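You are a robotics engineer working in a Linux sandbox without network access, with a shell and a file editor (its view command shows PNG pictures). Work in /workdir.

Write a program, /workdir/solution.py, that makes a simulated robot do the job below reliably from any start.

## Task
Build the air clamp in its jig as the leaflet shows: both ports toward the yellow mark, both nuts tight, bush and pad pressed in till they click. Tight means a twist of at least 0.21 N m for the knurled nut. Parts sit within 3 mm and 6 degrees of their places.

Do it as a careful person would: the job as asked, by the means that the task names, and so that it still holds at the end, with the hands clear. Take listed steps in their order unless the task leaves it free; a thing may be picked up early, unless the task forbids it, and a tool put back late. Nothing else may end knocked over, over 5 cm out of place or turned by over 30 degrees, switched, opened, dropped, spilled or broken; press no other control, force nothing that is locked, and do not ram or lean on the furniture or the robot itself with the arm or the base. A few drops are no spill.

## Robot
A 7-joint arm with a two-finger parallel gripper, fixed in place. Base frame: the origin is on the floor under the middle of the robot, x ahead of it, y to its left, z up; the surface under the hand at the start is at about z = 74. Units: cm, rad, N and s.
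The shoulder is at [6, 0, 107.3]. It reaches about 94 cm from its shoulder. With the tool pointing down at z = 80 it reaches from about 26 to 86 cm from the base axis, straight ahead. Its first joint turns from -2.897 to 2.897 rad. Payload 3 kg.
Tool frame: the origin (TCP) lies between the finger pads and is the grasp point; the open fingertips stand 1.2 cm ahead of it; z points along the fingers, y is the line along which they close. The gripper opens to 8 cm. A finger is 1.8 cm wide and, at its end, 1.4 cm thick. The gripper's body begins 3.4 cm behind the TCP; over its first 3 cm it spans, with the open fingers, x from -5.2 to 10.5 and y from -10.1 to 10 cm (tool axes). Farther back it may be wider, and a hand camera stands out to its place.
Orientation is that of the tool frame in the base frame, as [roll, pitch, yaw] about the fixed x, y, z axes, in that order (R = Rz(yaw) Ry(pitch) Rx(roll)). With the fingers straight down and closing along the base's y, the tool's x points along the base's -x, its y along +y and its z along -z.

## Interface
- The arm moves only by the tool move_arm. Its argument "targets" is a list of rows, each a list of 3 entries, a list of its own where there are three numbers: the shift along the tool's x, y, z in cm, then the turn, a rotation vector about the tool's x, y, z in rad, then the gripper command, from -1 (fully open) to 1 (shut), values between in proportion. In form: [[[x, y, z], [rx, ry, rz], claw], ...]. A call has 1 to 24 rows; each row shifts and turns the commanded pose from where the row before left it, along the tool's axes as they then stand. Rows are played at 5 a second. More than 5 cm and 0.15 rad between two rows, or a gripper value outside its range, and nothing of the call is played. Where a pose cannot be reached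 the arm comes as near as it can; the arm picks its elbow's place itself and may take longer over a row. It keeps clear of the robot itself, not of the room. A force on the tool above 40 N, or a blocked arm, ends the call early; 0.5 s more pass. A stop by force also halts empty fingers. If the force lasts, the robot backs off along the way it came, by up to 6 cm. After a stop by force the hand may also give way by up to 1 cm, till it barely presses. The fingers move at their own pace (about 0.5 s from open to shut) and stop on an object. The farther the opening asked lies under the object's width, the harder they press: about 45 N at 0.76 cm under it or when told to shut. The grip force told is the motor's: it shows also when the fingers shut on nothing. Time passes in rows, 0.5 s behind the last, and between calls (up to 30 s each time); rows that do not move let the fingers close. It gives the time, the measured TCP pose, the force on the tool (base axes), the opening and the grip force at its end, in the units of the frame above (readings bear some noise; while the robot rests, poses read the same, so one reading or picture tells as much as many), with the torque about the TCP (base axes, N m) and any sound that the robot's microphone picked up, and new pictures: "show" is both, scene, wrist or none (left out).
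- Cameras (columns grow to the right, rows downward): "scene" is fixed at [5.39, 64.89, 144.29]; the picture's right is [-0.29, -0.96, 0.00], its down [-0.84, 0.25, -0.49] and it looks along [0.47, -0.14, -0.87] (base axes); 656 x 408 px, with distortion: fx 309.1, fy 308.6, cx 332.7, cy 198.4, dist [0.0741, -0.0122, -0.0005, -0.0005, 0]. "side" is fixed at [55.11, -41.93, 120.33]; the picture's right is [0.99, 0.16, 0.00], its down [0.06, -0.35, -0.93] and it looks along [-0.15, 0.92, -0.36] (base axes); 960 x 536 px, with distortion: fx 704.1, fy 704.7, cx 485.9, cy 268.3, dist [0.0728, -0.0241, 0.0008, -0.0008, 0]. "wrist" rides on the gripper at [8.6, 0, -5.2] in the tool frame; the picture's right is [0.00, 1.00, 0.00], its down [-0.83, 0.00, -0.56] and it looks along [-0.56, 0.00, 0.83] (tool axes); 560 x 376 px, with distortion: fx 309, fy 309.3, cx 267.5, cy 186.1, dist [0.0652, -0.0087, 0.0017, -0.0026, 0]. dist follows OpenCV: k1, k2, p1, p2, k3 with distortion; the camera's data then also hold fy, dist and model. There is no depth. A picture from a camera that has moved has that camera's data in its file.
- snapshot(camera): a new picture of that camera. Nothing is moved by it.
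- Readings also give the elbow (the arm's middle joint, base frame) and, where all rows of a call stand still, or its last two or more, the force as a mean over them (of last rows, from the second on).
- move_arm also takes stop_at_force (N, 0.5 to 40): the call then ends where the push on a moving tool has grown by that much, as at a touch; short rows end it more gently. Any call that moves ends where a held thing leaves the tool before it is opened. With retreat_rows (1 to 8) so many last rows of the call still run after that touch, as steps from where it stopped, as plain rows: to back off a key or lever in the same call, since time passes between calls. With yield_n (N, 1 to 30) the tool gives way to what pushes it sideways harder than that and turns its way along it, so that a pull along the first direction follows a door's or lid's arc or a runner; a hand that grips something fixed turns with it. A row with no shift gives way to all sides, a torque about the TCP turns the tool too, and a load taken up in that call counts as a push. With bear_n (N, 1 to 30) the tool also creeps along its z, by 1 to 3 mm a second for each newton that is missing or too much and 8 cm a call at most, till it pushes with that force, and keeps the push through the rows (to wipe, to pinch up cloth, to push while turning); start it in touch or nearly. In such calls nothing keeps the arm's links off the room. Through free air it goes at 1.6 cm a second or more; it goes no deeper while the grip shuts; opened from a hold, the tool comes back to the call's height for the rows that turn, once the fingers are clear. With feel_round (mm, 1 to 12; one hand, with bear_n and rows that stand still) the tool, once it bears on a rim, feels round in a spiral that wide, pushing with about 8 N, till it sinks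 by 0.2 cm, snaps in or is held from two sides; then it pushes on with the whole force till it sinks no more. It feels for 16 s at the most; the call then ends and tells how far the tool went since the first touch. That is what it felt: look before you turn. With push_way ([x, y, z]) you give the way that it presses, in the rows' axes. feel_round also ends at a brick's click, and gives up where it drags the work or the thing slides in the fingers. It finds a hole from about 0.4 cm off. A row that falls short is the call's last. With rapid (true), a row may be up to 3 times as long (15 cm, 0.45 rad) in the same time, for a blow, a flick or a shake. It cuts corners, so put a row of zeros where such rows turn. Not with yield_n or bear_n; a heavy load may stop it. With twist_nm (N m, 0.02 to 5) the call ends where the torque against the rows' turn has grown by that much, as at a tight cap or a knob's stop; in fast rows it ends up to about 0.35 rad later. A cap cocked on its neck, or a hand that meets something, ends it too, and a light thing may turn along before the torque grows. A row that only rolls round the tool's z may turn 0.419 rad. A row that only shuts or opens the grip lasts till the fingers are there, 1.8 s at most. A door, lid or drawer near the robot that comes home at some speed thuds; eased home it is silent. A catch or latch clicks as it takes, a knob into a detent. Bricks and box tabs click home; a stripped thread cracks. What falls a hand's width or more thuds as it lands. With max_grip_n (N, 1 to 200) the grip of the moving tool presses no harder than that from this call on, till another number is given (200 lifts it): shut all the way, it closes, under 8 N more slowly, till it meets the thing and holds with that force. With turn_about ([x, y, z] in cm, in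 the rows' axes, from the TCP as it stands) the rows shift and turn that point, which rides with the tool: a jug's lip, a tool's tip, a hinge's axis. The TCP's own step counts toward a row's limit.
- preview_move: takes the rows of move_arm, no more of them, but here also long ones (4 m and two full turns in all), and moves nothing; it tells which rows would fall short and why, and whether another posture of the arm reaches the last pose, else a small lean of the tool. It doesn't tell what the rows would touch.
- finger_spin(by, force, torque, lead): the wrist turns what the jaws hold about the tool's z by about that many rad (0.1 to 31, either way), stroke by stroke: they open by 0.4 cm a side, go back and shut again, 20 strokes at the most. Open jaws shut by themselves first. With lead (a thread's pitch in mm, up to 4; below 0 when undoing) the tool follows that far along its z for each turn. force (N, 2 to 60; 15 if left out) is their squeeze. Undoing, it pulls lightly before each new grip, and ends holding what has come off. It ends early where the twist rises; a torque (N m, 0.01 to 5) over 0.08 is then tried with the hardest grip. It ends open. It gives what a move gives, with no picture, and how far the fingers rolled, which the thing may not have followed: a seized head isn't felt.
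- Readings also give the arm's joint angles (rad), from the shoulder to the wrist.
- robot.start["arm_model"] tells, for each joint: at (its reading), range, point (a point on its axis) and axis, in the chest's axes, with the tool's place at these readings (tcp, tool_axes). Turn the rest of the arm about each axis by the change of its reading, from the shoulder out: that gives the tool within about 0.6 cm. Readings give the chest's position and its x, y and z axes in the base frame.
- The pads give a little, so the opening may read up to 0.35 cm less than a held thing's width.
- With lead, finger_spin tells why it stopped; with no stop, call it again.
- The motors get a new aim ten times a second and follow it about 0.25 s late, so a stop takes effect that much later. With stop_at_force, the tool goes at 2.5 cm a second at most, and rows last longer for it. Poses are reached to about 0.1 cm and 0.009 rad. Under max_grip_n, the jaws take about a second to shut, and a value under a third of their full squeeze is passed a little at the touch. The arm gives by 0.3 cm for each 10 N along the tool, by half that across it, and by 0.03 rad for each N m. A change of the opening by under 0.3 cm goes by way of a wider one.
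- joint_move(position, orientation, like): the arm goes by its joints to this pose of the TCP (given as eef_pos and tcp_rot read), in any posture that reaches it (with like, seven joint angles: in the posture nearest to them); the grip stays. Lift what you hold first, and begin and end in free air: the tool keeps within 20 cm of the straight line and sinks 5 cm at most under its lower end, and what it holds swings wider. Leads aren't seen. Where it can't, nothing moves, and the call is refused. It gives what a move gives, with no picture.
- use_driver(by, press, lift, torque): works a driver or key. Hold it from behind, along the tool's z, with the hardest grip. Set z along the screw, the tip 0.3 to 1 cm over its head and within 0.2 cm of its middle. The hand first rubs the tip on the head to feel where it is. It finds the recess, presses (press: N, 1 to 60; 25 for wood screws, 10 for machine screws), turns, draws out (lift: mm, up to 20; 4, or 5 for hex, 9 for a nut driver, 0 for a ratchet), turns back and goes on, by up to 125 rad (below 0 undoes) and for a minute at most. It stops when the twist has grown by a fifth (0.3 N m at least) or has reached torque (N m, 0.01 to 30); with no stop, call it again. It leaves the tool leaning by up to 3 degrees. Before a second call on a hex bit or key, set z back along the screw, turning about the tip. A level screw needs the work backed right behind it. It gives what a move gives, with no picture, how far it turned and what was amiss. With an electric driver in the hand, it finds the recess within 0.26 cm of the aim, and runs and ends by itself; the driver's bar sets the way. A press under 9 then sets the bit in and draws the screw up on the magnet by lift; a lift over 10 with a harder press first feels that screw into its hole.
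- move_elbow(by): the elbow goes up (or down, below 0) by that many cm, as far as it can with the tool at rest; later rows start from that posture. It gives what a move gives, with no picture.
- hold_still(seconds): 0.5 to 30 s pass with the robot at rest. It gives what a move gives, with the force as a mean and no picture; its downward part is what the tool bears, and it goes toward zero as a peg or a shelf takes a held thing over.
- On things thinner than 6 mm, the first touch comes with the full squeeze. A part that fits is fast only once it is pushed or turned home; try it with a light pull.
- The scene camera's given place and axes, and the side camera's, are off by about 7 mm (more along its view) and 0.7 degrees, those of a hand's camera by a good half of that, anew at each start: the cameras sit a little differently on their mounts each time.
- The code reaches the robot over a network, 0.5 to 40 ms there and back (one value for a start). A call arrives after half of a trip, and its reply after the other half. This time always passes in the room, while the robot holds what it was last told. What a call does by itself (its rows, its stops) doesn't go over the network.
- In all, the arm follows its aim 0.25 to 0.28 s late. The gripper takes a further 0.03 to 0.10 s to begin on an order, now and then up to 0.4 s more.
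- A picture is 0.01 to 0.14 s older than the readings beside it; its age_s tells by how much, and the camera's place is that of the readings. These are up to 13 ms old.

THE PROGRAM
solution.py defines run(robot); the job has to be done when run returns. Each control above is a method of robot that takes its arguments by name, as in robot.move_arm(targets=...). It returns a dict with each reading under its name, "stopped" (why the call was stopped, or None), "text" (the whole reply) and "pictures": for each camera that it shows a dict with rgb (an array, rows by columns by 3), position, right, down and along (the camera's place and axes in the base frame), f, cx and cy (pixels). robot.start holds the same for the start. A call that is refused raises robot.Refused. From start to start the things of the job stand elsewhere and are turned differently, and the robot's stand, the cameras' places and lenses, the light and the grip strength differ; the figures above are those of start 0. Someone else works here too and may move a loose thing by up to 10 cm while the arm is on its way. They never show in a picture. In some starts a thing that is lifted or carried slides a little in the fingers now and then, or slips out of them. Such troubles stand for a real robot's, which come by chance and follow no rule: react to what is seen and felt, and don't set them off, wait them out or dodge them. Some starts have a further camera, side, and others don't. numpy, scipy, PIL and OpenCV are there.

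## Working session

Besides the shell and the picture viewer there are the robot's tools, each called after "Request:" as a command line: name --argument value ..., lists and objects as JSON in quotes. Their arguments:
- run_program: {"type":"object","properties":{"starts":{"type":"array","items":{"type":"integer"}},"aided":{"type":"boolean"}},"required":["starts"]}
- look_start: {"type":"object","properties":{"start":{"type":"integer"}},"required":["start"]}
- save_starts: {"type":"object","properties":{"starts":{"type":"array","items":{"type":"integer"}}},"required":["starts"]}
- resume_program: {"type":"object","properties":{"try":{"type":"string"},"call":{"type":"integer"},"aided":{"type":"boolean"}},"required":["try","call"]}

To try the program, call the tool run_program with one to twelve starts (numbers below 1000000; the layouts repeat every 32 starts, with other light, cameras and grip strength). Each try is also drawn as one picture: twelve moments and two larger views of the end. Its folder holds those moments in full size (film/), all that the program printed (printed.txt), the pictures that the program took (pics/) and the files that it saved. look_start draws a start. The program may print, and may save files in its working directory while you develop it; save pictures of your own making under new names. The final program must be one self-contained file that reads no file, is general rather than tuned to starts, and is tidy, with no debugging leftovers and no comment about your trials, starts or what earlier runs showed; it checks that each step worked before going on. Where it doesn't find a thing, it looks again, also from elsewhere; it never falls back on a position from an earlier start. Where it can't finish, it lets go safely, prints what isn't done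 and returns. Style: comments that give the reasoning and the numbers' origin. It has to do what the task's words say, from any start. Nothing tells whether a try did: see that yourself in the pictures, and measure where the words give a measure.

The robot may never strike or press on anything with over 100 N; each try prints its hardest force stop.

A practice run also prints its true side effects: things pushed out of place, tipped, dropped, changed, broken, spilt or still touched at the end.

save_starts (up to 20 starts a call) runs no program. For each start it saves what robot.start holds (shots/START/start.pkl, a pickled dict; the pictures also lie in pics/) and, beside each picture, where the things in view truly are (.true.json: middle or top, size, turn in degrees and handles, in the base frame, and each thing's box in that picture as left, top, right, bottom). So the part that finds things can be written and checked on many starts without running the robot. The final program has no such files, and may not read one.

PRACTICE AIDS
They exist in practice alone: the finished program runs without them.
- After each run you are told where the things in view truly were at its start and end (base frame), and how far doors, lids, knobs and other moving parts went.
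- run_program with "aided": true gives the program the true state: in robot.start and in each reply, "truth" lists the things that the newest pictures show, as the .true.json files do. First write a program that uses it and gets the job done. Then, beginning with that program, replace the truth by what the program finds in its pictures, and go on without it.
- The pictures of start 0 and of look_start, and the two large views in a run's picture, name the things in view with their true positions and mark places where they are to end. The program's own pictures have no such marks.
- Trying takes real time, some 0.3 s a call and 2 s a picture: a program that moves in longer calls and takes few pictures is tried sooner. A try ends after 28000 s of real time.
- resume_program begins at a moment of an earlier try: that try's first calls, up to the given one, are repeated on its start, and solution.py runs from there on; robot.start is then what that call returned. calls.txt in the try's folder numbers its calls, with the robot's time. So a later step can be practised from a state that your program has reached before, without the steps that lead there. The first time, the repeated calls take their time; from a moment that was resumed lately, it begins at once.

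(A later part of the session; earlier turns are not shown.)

View /workdir/tmp/sc0.png

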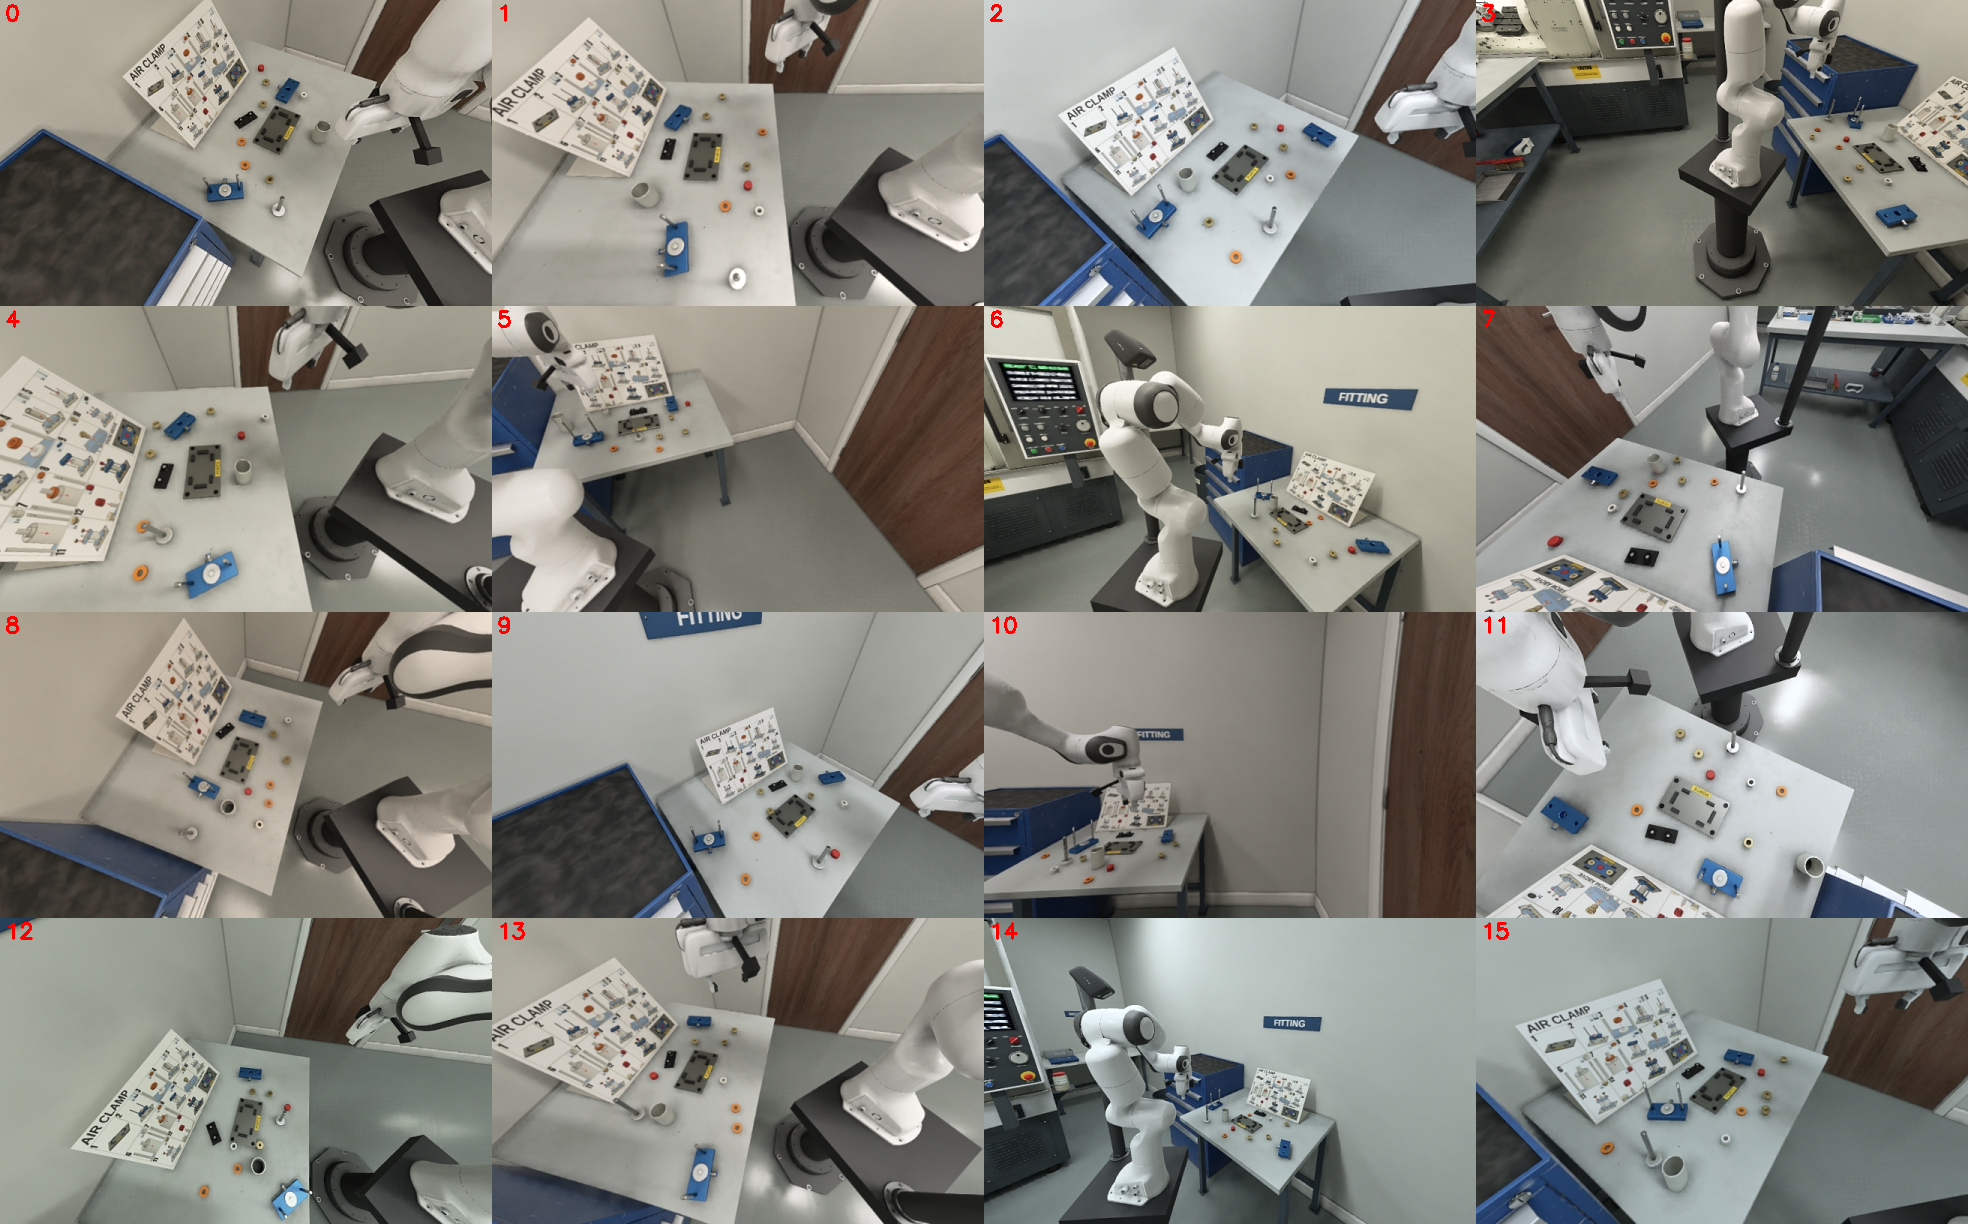

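View /workdir/tmp/leaf.png

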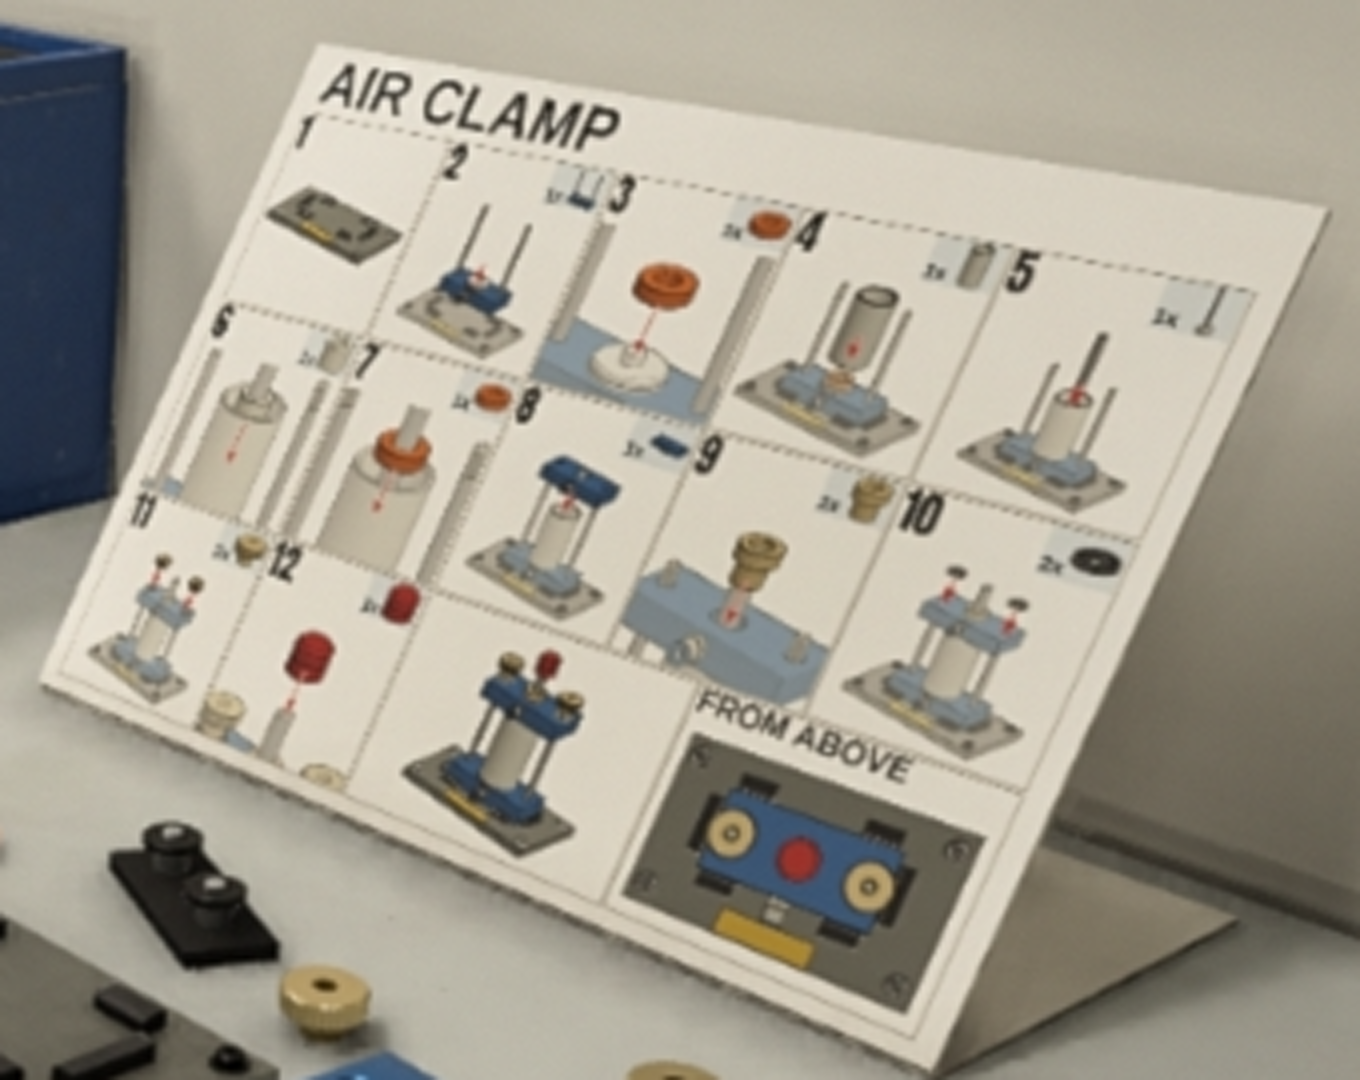

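View /workdir/tmp/sc1.png

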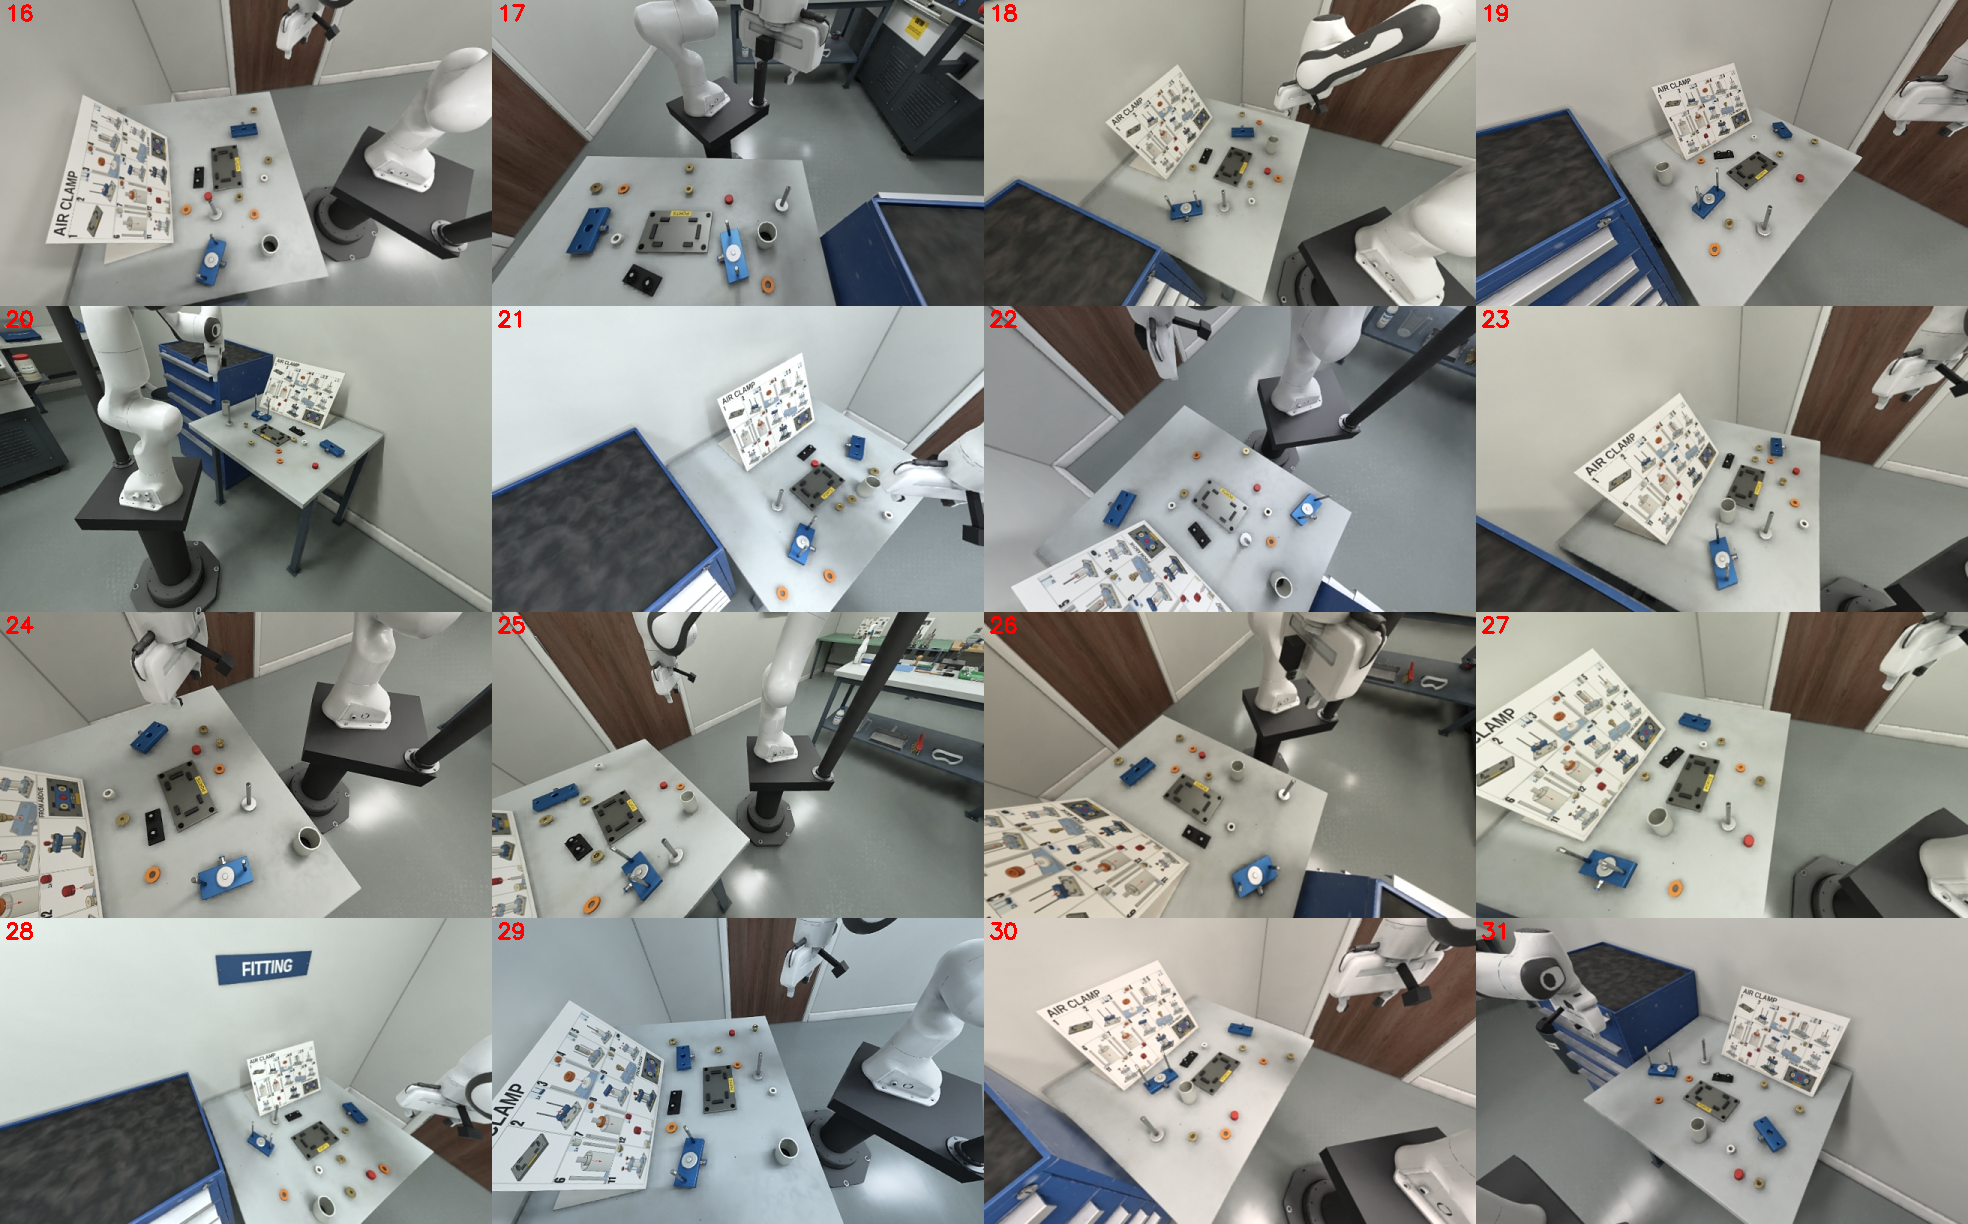

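```bash
cd /workdir; cat > tmp/truth.py <<'E'
import json,glob,pickle,numpy as np
def truth(i):
    out=[]
    for f in glob.glob(f'/workdir/shots/{i}/pics/*.true.json'):
        for t in json.load(open(f))['things']:
            if not any(t['name']==o['name'] and t['centre']==o['centre'] for o in out): out.append(t)
    return out
E
cd tmp; python3 -c "
from truth import *
from collections import Counter
sz=Counter()
for i in range(32):
    T=truth(i)
    for t in T: sz[(t['name'],tuple(t['size']),t['tilt'],tuple(t['foot_top_z']))]+=1
    P=np.array([t['centre'][:2] for t in T]); r=np.hypot(*P.T); a=np.degrees(np.arctan2(P[:,1],P[:,0]))
    n=[t['name'] for t in T]
    D=np.linalg.norm(P[:,None]-P[None],axis=2)+np.eye(len(P))*99
    for a1 in range(len(n)):
        for b in range(len(n)):
            if n[a1]==n[b]=='flat washer': D[a1,b]=99
    k=np.unravel_index(D.argmin(),D.shape)
    print(i,len(T),'r %.0f-%.0f a %.0f..%.0f'%(r.min(),r.max(),a.min(),a.max()),'min %.1f'%D.min(),n[k[0]],n[k[1]], [(t['centre'][:2],t['yaw']) for t in T if t['name']=='flat washer'][:1])
for k,v in sorted(sz.items()): print(k,v)
"
```

```text
0 13 r 51-89 a 24..67 min 7.2 flat washer knurled nut [([56.0, 53.6], -69.0)]
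1 13 r 47-82 a 9..64 min 6.2 rod bush pressure pad [([65.5, 43.6], -43.0)]
2 13 r 50-83 a 10..59 min 7.4 buffer ring stroke spacer [([63.6, 50.6], -45.0)]
3 13 r 46-79 a 9..70 min 7.8 buffer ring pressure pad [([62.8, 47.8], -64.0)]
4 13 r 52-87 a 9..60 min 6.8 piston rod buffer ring [([59.4, 49.2], -53.0)]
5 15 r 52-95 a 7..53 min 2.2 flat washer washer holder [([66.2, 40.1], -45.0)]
6 13 r 49-89 a 20..64 min 7.6 rod bush knurled nut [([50.6, 56.5], -21.0)]
7 13 r 45-86 a 12..62 min 5.6 stroke spacer knurled nut [([56.3, 49.6], -33.0)]
8 13 r 48-78 a 15..65 min 7.1 buffer ring buffer ring [([63.7, 44.3], -70.0)]
9 13 r 50-87 a 21..69 min 7.1 piston rod pressure pad [([63.1, 55.2], -58.0)]
10 13 r 43-78 a 21..73 min 5.7 piston rod stroke spacer [([49.9, 59.5], -39.0)]
11 14 r 42-81 a 37..87 min 2.2 flat washer washer holder [([36.9, 61.5], -31.0)]
12 13 r 52-83 a 21..56 min 6.9 piston rod pressure pad [([57.9, 55.9], -5.0)]
13 14 r 47-79 a 21..76 min 2.2 flat washer washer holder [([54.8, 53.7], -26.0)]
14 13 r 46-85 a 15..67 min 6.2 buffer ring flat washer [([58.3, 54.4], -35.0)]
15 13 r 53-84 a 12..62 min 6.5 rod bush knurled nut [([65.8, 51.4], -53.0)]
16 13 r 49-79 a 8..65 min 6.9 flat washer pressure pad [([56.9, 49.1], -49.0)]
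17 13 r 39-75 a 14..74 min 7.5 stroke spacer front end block [([52.8, 47.5], -64.0)]
18 14 r 43-84 a 7..54 min 2.2 flat washer washer holder [([60.8, 42.2], -37.0)]
19 13 r 51-88 a 10..64 min 7.7 buffer ring rod bush [([63.5, 55.7], -79.0)]
20 13 r 51-82 a 14..69 min 5.7 stroke spacer knurled nut [([61.9, 47.1], -49.0)]
21 13 r 54-91 a 16..62 min 5.7 flat washer pressure pad [([77.0, 45.8], -41.0)]
22 13 r 37-85 a 23..76 min 5.8 stroke spacer knurled nut [([49.6, 52.2], -57.0)]
23 13 r 49-84 a 15..58 min 6.8 buffer ring knurled nut [([69.6, 44.2], -40.0)]
24 14 r 50-83 a 25..75 min 2.1 flat washer washer holder [([48.2, 57.3], -53.0)]
25 13 r 51-92 a 8..51 min 6.5 flat washer rod bush [([67.7, 45.8], -35.0)]
26 13 r 50-78 a 15..69 min 5.4 buffer ring pressure pad [([48.3, 55.7], -40.0)]
27 13 r 50-86 a 21..60 min 6.3 stroke spacer knurled nut [([67.7, 46.5], -63.0)]
28 13 r 50-86 a 24..67 min 6.7 buffer ring pressure pad [([57.4, 60.3], -48.0)]
29 13 r 46-87 a 8..66 min 6.3 buffer ring flat washer [([55.5, 56.1], -47.0)]
30 13 r 54-84 a 19..67 min 6.1 buffer ring pressure pad [([56.5, 60.1], -36.0)]
31 13 r 54-90 a -42..9 min 6.0 rod bush pressure pad [([75.1, -10.8], -66.0)]
('buffer ring', (3.0, 3.0, 0.8), 0, (74.0, 74.8)) 64
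('cylinder barrel', (4.7, 4.7, 8.0), 0, (74.0, 82.0)) 32
('flat washer', (2.3, 2.3, 0.4), 0, (75.8, 76.2)) 64
('front end block', (11.0, 6.7, 2.6), 0, (74.0, 76.6)) 32
('knurled nut', (3.0, 3.0, 1.8), 0, (74.0, 75.8)) 63
('knurled nut', (3.0, 3.0, 1.8), 3, (73.9, 76.0)) 1
('leaflet', (42.0, 19.3, 26.5), 0, (74.0, 100.5)) 1
('piston rod', (3.9, 3.9, 12.6), 0, (74.0, 86.6)) 32
('pressure pad', (2.6, 2.6, 2.0), 0, (74.0, 76.0)) 32
('rear end block', (11.0, 6.7, 13.2), 0, (74.0, 87.2)) 32
('rod bush', (2.6, 2.6, 2.3), 0, (74.0, 76.3)) 32
('stroke spacer', (2.4, 2.4, 2.0), 0, (74.0, 76.0)) 32
('washer holder', (8.4, 3.6, 2.4), 0, (74.0, 76.4)) 5
```

```bash
cd /workdir/tmp; python3 -c "
from truth import *
import cv2
for i in range(32):
    T=truth(i)
    L=sorted([(round(float(np.hypot(t['centre'][0]-6,t['centre'][1])),1),t['name']) for t in T if t['name'] not in('leaflet',)],reverse=True)
    print(i,L[:4],L[-1])
    for t in T:
        if t['name'] in ('leaflet','washer holder') or t['tilt']: print('    ',t)
ims=[]
for i in (0,2,12,20,23,30):
    d=pickle.load(open(f'../shots/{i}/start.pkl','rb'));p=d['pictures']['side']
    v=np.array(d['eef_pos'])+[0,0,9]-p['position'];u=int(p['cx']+p['f']*v@p['right']/(v@p['along']));w=int(p['cy']+p['f']*v@p['down']/(v@p['along']))
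    im=cv2.copyMakeBorder(p['rgb'][...,::-1],300,300,300,300,0)
    ims.append(cv2.resize(im[w+300-150:w+300+150,u+300-150:u+300+150],None,fx=2,fy=2,interpolation=cv2.INTER_CUBIC))
cv2.imwrite('g.png',np.vstack([np.hstack(ims[:3]),np.hstack(ims[3:])]))
"
```

```text
0 [(83.6, 'pressure pad'), (76.2, 'knurled nut'), (73.3, 'flat washer'), (71.5, 'flat washer')] (46.1, 'cylinder barrel')
1 [(76.4, 'front end block'), (74.7, 'flat washer'), (73.8, 'flat washer'), (73.3, 'cylinder barrel')] (42.8, 'stroke spacer')
2 [(77.1, 'knurled nut'), (77.1, 'flat washer'), (76.7, 'flat washer'), (76.4, 'rear end block')] (46.4, 'piston rod')
3 [(74.2, 'flat washer'), (74.1, 'cylinder barrel'), (73.4, 'rear end block'), (73.4, 'flat washer')] (41.1, 'knurled nut')
4 [(81.8, 'rod bush'), (78.7, 'knurled nut'), (75.7, 'buffer ring'), (75.6, 'buffer ring')] (46.5, 'stroke spacer')
5 [(80.5, 'pressure pad'), (78.0, 'front end block'), (74.4, 'stroke spacer'), (73.4, 'flat washer')] (46.5, 'buffer ring')
     {'name': 'washer holder', 'centre': [67.8, 38.5, 75.2], 'size': [8.4, 3.6, 2.4], 'yaw': -45.0, 'tilt': 0, 'foot_top_z': [74.0, 76.4], 'box': [285, 218, 348, 262]}
     {'name': 'leaflet', 'centre': [78.4, 53.3, 87.3], 'size': [42.0, 19.3, 26.5], 'yaw': -43.0, 'tilt': 0, 'foot_top_z': [74.0, 100.5], 'box': [269, 174, 568, 389]}
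6 [(83.2, 'front end block'), (77.2, 'buffer ring'), (73.5, 'flat washer'), (73.2, 'pressure pad')] (43.9, 'knurled nut')
7 [(80.9, 'pressure pad'), (71.7, 'flat washer'), (70.6, 'flat washer'), (68.2, 'rear end block')] (39.5, 'rod bush')
8 [(72.7, 'flat washer'), (72.6, 'piston rod'), (71.4, 'flat washer'), (70.6, 'rear end block')] (42.8, 'knurled nut')
9 [(84.8, 'rear end block'), (81.4, 'knurled nut'), (79.4, 'flat washer'), (78.6, 'flat washer')] (46.4, 'pressure pad')
     {'name': 'knurled nut', 'centre': [49.6, 57.4, 74.9], 'size': [3.0, 3.0, 1.8], 'yaw': 4.0, 'tilt': 3, 'foot_top_z': [73.9, 76.0]}
10 [(73.9, 'flat washer'), (73.8, 'flat washer'), (71.1, 'front end block'), (67.3, 'rear end block')] (38.4, 'buffer ring')
11 [(79.4, 'cylinder barrel'), (79.2, 'rear end block'), (73.9, 'front end block'), (70.8, 'rod bush')] (38.9, 'knurled nut')
     {'name': 'washer holder', 'centre': [38.8, 60.3, 75.2], 'size': [8.4, 3.6, 2.4], 'yaw': -31.0, 'tilt': 0, 'foot_top_z': [74.0, 76.4], 'box': [376, 36, 452, 114]}
12 [(79.0, 'flat washer'), (76.8, 'buffer ring'), (76.3, 'flat washer'), (74.0, 'front end block')] (48.9, 'rear end block')
13 [(75.7, 'pressure pad'), (75.7, 'piston rod'), (73.9, 'flat washer'), (73.4, 'front end block')] (44.3, 'buffer ring')
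     {'name': 'washer holder', 'centre': [56.8, 52.7, 75.2], 'size': [8.4, 3.6, 2.4], 'yaw': -26.0, 'tilt': 0, 'foot_top_z': [74.0, 76.4], 'box': [409, 132, 479, 195]}
14 [(79.6, 'knurled nut'), (76.3, 'flat washer'), (75.5, 'flat washer'), (75.0, 'stroke spacer')] (42.0, 'buffer ring')
15 [(81.4, 'buffer ring'), (78.9, 'flat washer'), (78.7, 'flat washer'), (73.1, 'rear end block')] (48.2, 'rod bush')
16 [(75.2, 'buffer ring'), (70.8, 'rear end block'), (70.7, 'flat washer'), (70.7, 'flat washer')] (44.3, 'knurled nut')
17 [(72.2, 'buffer ring'), (66.7, 'flat washer'), (65.4, 'flat washer'), (63.8, 'rear end block')] (35.3, 'knurled nut')
18 [(77.9, 'knurled nut'), (70.6, 'knurled nut'), (70.6, 'flat washer'), (69.8, 'washer holder')] (38.0, 'buffer ring')
     {'name': 'washer holder', 'centre': [62.6, 40.9, 75.2], 'size': [8.4, 3.6, 2.4], 'yaw': -37.0, 'tilt': 0, 'foot_top_z': [74.0, 76.4], 'box': [522, 171, 563, 215]}
19 [(85.3, 'cylinder barrel'), (82.7, 'buffer ring'), (80.7, 'front end block'), (80.4, 'stroke spacer')] (48.0, 'piston rod')
20 [(76.7, 'front end block'), (73.3, 'flat washer'), (73.1, 'flat washer'), (70.8, 'rear end block')] (46.8, 'knurled nut')
21 [(85.9, 'flat washer'), (84.5, 'flat washer'), (80.6, 'front end block'), (79.0, 'pressure pad')] (50.6, 'buffer ring')
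22 [(80.0, 'front end block'), (70.3, 'cylinder barrel'), (68.0, 'flat washer'), (66.8, 'flat washer')] (32.6, 'knurled nut')
23 [(78.8, 'flat washer'), (77.5, 'flat washer'), (72.0, 'knurled nut'), (68.8, 'knurled nut')] (44.7, 'stroke spacer')
24 [(77.9, 'stroke spacer'), (76.1, 'knurled nut'), (75.5, 'buffer ring'), (71.2, 'flat washer')] (45.5, 'rod bush')
     {'name': 'washer holder', 'centre': [49.6, 55.5, 75.2], 'size': [8.4, 3.6, 2.4], 'yaw': -53.0, 'tilt': 0, 'foot_top_z': [74.0, 76.4], 'box': [450, 85, 557, 162]}
25 [(86.6, 'front end block'), (86.4, 'knurled nut'), (78.4, 'flat washer'), (77.8, 'stroke spacer')] (45.8, 'buffer ring')
26 [(74.5, 'rear end block'), (72.1, 'knurled nut'), (69.9, 'flat washer'), (69.8, 'flat washer')] (45.6, 'pressure pad')
27 [(80.0, 'rod bush'), (80.0, 'front end block'), (78.7, 'rear end block'), (77.3, 'flat washer')] (46.2, 'pressure pad')
28 [(82.0, 'piston rod'), (79.2, 'rear end block'), (79.2, 'flat washer'), (78.8, 'flat washer')] (46.2, 'pressure pad')
29 [(82.1, 'knurled nut'), (75.5, 'buffer ring'), (74.8, 'flat washer'), (74.5, 'flat washer')] (42.3, 'stroke spacer')
30 [(80.6, 'rear end block'), (78.9, 'flat washer'), (78.5, 'flat washer'), (77.9, 'stroke spacer')] (48.4, 'knurled nut')
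31 [(84.5, 'knurled nut'), (80.7, 'knurled nut'), (73.7, 'piston rod'), (72.4, 'flat washer')] (47.7, 'buffer ring')
```

View /workdir/tmp/g.png

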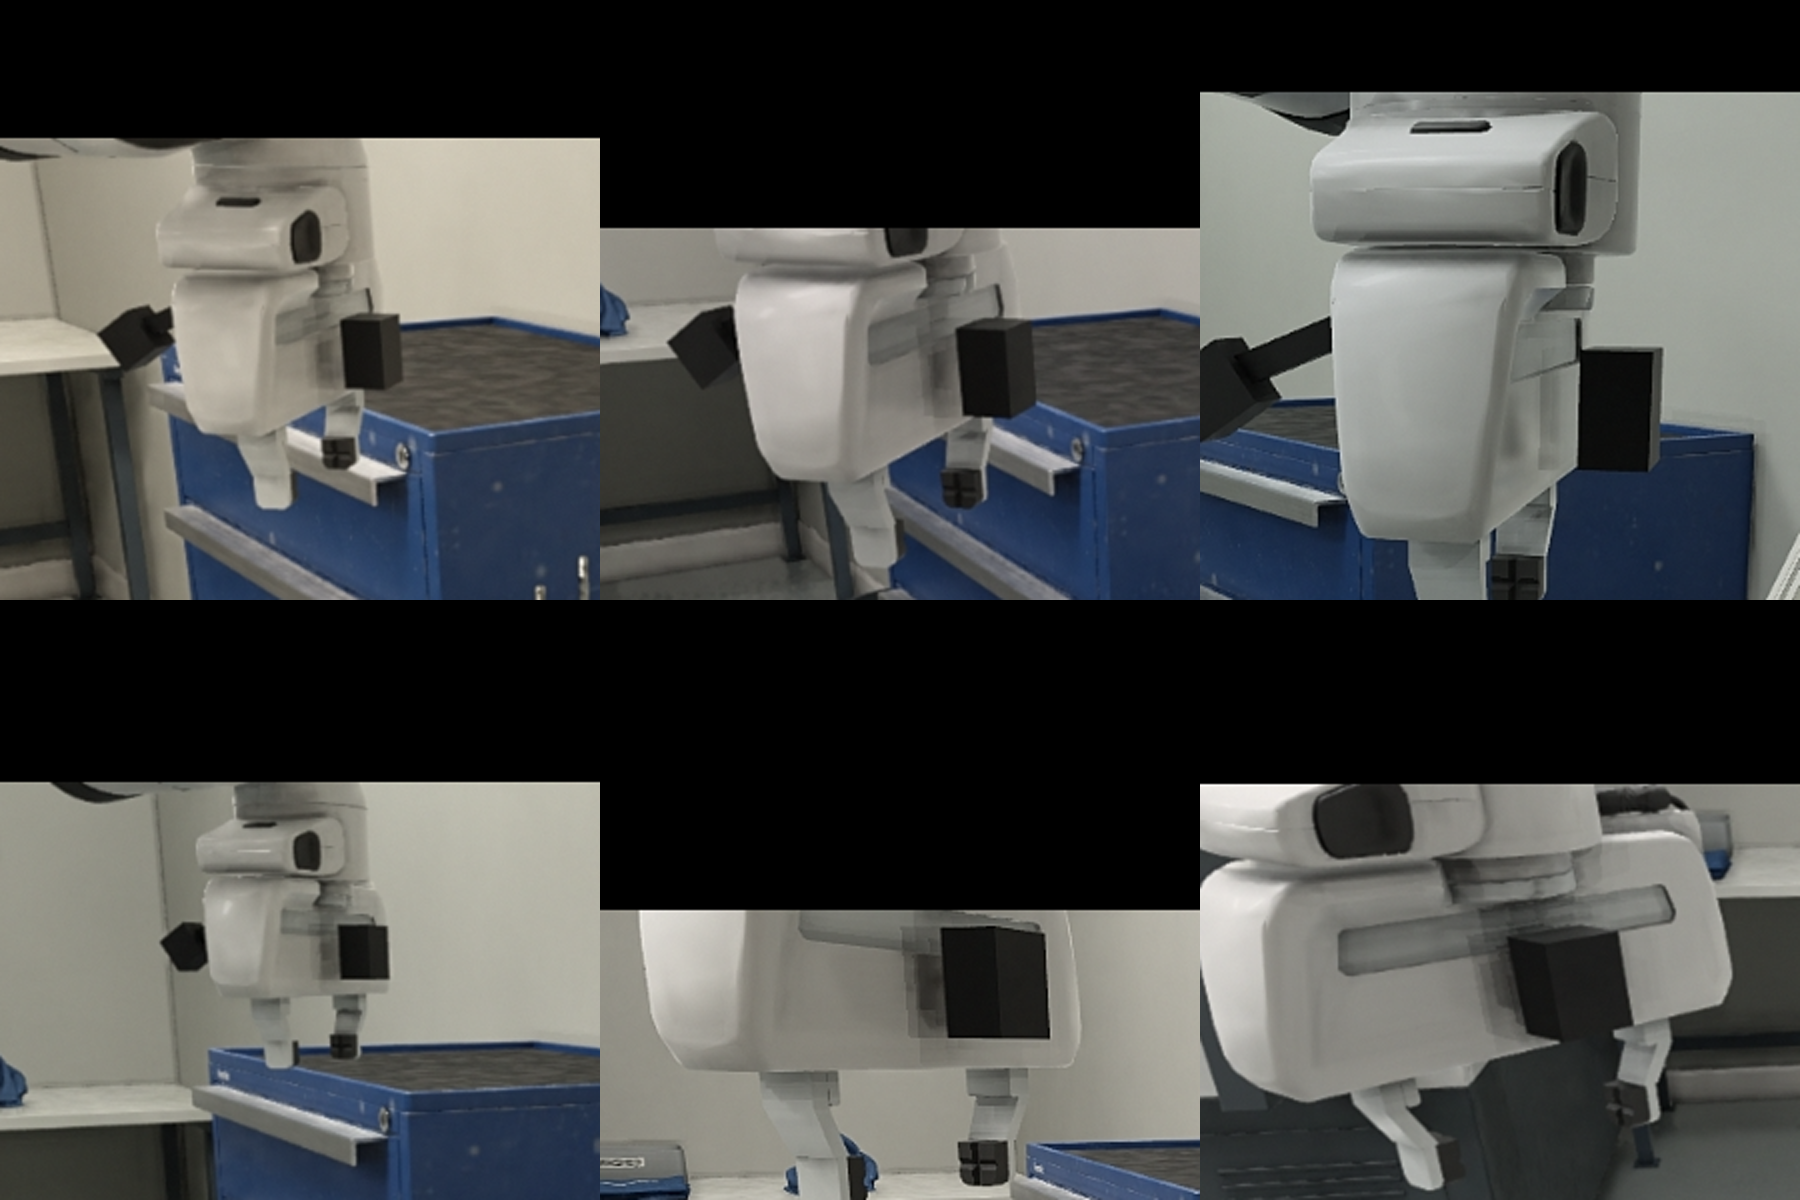

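```bash
cd /workdir; cat > solution.py <<'E'
import numpy as np, pickle, time
from scipy.spatial.transform import Rotation as Rot
def pose(r): return np.array(r['eef_pos']), Rot.from_euler('xyz', r['tcp_rot']).as_matrix()
def tool(az, tilt):
    # az: heading the hand looks toward, tilt: lean of fingers toward that heading
    return Rot.from_euler('z',az).as_matrix() @ Rot.from_euler('y',-tilt).as_matrix() @ np.diag([-1.,1,-1])
class A:
    def __init__(s,robot): s.r=robot; s.last=robot.start; s.g=-1; s.log=[]
    def go(s,p,R,show=None,step=4.0):
        p0,R0=pose(s.last)
        rv=Rot.from_matrix(R0.T@R).as_rotvec()
        n=int(max(1,np.ceil(np.linalg.norm(p-p0)/step),np.ceil(np.linalg.norm(rv)/0.14)))
        rows=[];Rc=R0
        for i in range(n):
            rows.append([list(map(float,Rc.T@(p-p0)/n)),list(map(float,rv/n)),s.g]); Rc=Rc@Rot.from_rotvec(rv/n).as_matrix()
        while rows:
            kw={'show':show} if show and len(rows)<=24 else {}
            s.last=s.r.move_arm(targets=rows[:24],**kw); rows=rows[24:]
        p1,R1=pose(s.last)
        print('go n',n,'t',s.last['t'],'err',np.round(p1-p,2),np.round(Rot.from_matrix(R1@R.T).as_rotvec(),4),s.last['stopped'],s.last['ft_force'],s.last['joint angles'])
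        if show: s.log.append(s.last)
        return s.last
    def look(s,tgt,az,tilt,d,show='wrist'):
        R=tool(az,tilt); c=np.array(tgt)-d*R@np.array([-0.563,0,0.826]); p=c-R@np.array([8.6,0,-5.2])
        p0,R0=pose(s.last)
        s.go(np.r_[p0[:2],max(p0[2],96)],R0); s.go(np.r_[p[:2],max(p[2],96)],R)
        return s.go(p,R,show)
def run(robot):
    a=A(robot)
    T={}
    for t in robot.start['truth']: T.setdefault(t['name'],[]).append(t)
    print(list(T))
    r=a.look([50,42,74],0.75,-0.3,36)
    print(r['text']); print({k:v for k,v in r.items() if k not in('pictures','text','truth')})
    r=robot.snapshot(camera='wrist'); print(r.keys(), r['text'])
    a.look([64,62,86],0.7,0.3,28)
    a.look([58,66,86],0.7,0.3,20)
    a.look([70,55,86],0.7,0.3,20)
    a.look([50,42,74],0.75,-0.4,19)
    a.look([50,42,74],0.0,0,22)
    for n,d in (('rear end block',24),('cylinder barrel',20),('piston rod',26),('front end block',16),('rod bush',14),('stroke spacer',14),('buffer ring',14),('knurled nut',14),('flat washer',14)):
        c=T[n][0]['centre']; az=np.arctan2(c[1],c[0]-6)
        a.look(c,az,0.2 if d>18 else 0,d)
    pickle.dump(a.log,open('log.pkl','wb'))
E
```

```text
(no output)
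```

Request:
run_program --starts '[0]' --aided true

```text
start 0: the program ran to its end; ended at 66 s after 46 calls; force stops 1, the hardest at 45 N; side effects: none; picture: runs/003_start0/film.png
truly, at the start (base frame, cm): rear end block middle [32.3, 65.2, 80.6], turned 78.0 degrees; buffer ring middle [38.7, 57.0, 74.4], turned 3.0 degrees; cylinder barrel middle [41.4, 29.5, 78.0], turned -158.0 degrees; piston rod middle [21.5, 51.7, 80.3], turned 136.0 degrees; stroke spacer middle [60.7, 27.0, 75.0], turned -82.0 degrees; buffer ring middle [47.9, 55.6, 74.4], turned 137.0 degrees; front end block middle [65.3, 32.6, 75.3], turned 131.0 degrees; flat washer middle [56.0, 53.6, 76.0], turned -69.0 degrees; flat washer middle [57.6, 49.5, 76.0], turned -69.0 degrees; rod bush middle [31.0, 51.1, 75.1], turned 93.0 degrees; pressure pad middle [80.5, 37.9, 75.0], turned 173.0 degrees; knurled nut middle [61.2, 43.3, 74.9], turned 20.0 degrees; knurled nut middle [71.7, 38.6, 74.9], turned 58.0 degrees
truly, at the end (base frame, cm): rear end block middle [32.4, 65.5, 80.6], turned 79.0 degrees; buffer ring middle [38.7, 57.0, 74.4], turned 3.0 degrees; cylinder barrel middle [41.4, 29.5, 78.0], turned -158.0 degrees; piston rod middle [21.5, 51.7, 80.3], turned 136.0 degrees; stroke spacer middle [60.7, 27.0, 75.0], turned -82.0 degrees; buffer ring middle [47.9, 55.6, 74.4], turned 137.0 degrees; front end block middle [65.3, 32.6, 75.3], turned 131.0 degrees; flat washer middle [56.0, 53.6, 76.0], turned -69.0 degrees; flat washer middle [57.6, 49.5, 76.0], turned -69.0 degrees; rod bush middle [31.0, 51.1, 75.1], turned 93.0 degrees; pressure pad middle [80.5, 37.9, 75.0], turned 173.0 degrees; knurled nut middle [61.2, 43.3,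 74.9], turned 20.0 degrees; knurled nut middle [71.7, 38.6, 74.9], turned 58.0 degrees; washer holder middle [56.8, 51.5, 75.2], turned -69.0 degrees; leaflet middle [71.8, 64.5, 87.3], turned -44.0 degrees
ne [0.2, 0.5, -0.2] [1.232, -0.188, 0.049, 2.679, 0.033, 0.445, -0.031]
go n 12 t 37.9 err [0.08 0.04 0.16] [ 0.0014  0.0008 -0.0031] None [0.5, 0.0, 0.1] [0.791, 0.51, -0.337, 1.672, 0.195, 0.993, -0.113]
go n 4 t 39.3 err [ 0.06 -0.16 -0.09] [-0.0039 -0.0044 -0.0021] None [0.6, 1.0, -0.4] [0.768, 0.71, -0.298, 1.709, 0.274, 0.763, -0.164]
go n 4 t 40.7 err [0.   0.02 0.11] [0. 0. 0.] None [0.0, 0.7, -0.6] [0.819, 0.511, -0.37, 1.681, 0.208, 0.988, -0.124]
go n 10 t 43.2 err [-0.1   0.07  0.09] [-0.002   0.0027  0.0028] None [0.5, 0.2, 0.1] [1.176, 0.216, -0.061, 2.087, 0.021, 0.84, -0.016]
go n 4 t 44.5 err [-0.07 -0.16 -0.02] [ 0.0029 -0.0032  0.0028] None [0.3, -0.4, 0.9] [1.203, 0.496, -0.084, 2.124, 0.075, 0.522, -0.054]
go n 4 t 45.9 err [ 0.13  0.08 -0.06] [0. 0. 0.] None [-0.1, -0.1, -1.2] [1.197, 0.215, -0.084, 2.098, 0.021, 0.827, -0.019]
go n 10 t 48.4 err [-0.03  0.   -0.13] [0.0032 0.0061 0.0001] None [0.8, -0.1, 0.5] [0.815, 0.354, -0.384, 1.923, 0.173, 0.899, -0.113]
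go n 4 t 49.8 err [ 0.15 -0.04  0.04] [-0.0023 -0.0034  0.0011] None [0.7, -0.3, 0.8] [0.766, 0.618, -0.312, 1.939, 0.302, 0.628, -0.197]
go n 4 t 51.1 err [-0.2  -0.01 -0.05] [0. 0. 0.] None [-1.0, -0.2, -0.9] [0.846, 0.353, -0.417, 1.93, 0.176, 0.894, -0.117]
go n 10 t 54.4 err [ 0.19 -0.15  0.17] [-0.0003 -0.0005 -0.0004] None [0.6, 0.5, -0.6] [1.173, 0.461, -0.145, 1.721, 0.079, 0.963, -0.051]
go n 4 t 56.0 err [-0.08  0.79  2.57] [0.0577 0.06   0.0205] stopped in row 4: the force on the tool passed its limit at 45 N (the readings are from after the stop); the commanded pose is now the measured one [0.1, -0.2, 0.8] [1.101, 0.674, -0.063, 1.735, 0.183, 0.723, -0.157]
go n 4 t 58.1 err [-0.23  0.15 -0.13] [-0.0161 -0.0208 -0.0075] None [-0.5, -1.0, -0.1] [1.122, 0.475, -0.084, 1.707, 0.115, 0.948, -0.082]
go n 7 t 60.0 err [ 0.06  0.12 -0.13] [ 0.0068  0.0053 -0.0006] None [-0.5, 0.5, -0.5] [0.859, 0.621, -0.248, 1.484, 0.175, 1.059, -0.096]
go n 4 t 61.5 err [ 0.06 -0.14  0.04] [-0.     -0.0026 -0.0006] None [-0.1, -0.4, -1.3] [0.848, 0.834, -0.227, 1.52, 0.229, 0.81, -0.127]
go n 4 t 62.9 err [-0.02 -0.04 -0.05] [-0.0064  0.0001 -0.    ] None [0.3, 1.0, -1.2] [0.862, 0.614, -0.251, 1.492, 0.155, 1.058, -0.087]
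go n 3 t 64.0 err [-0.05  0.02  0.05] [-0.0024 -0.0055  0.0005] None [0.8, -0.2, 0.2] [0.969, 0.724, -0.206, 1.299, 0.145, 1.131, -0.07]
go n 4 t 65.5 err [0.12 0.03 0.01] [0.0016 0.0061 0.0005] None [0.3, -0.7, 0.1] [0.934, 0.918, -0.159, 1.319, 0.166, 0.92, -0.084]
```

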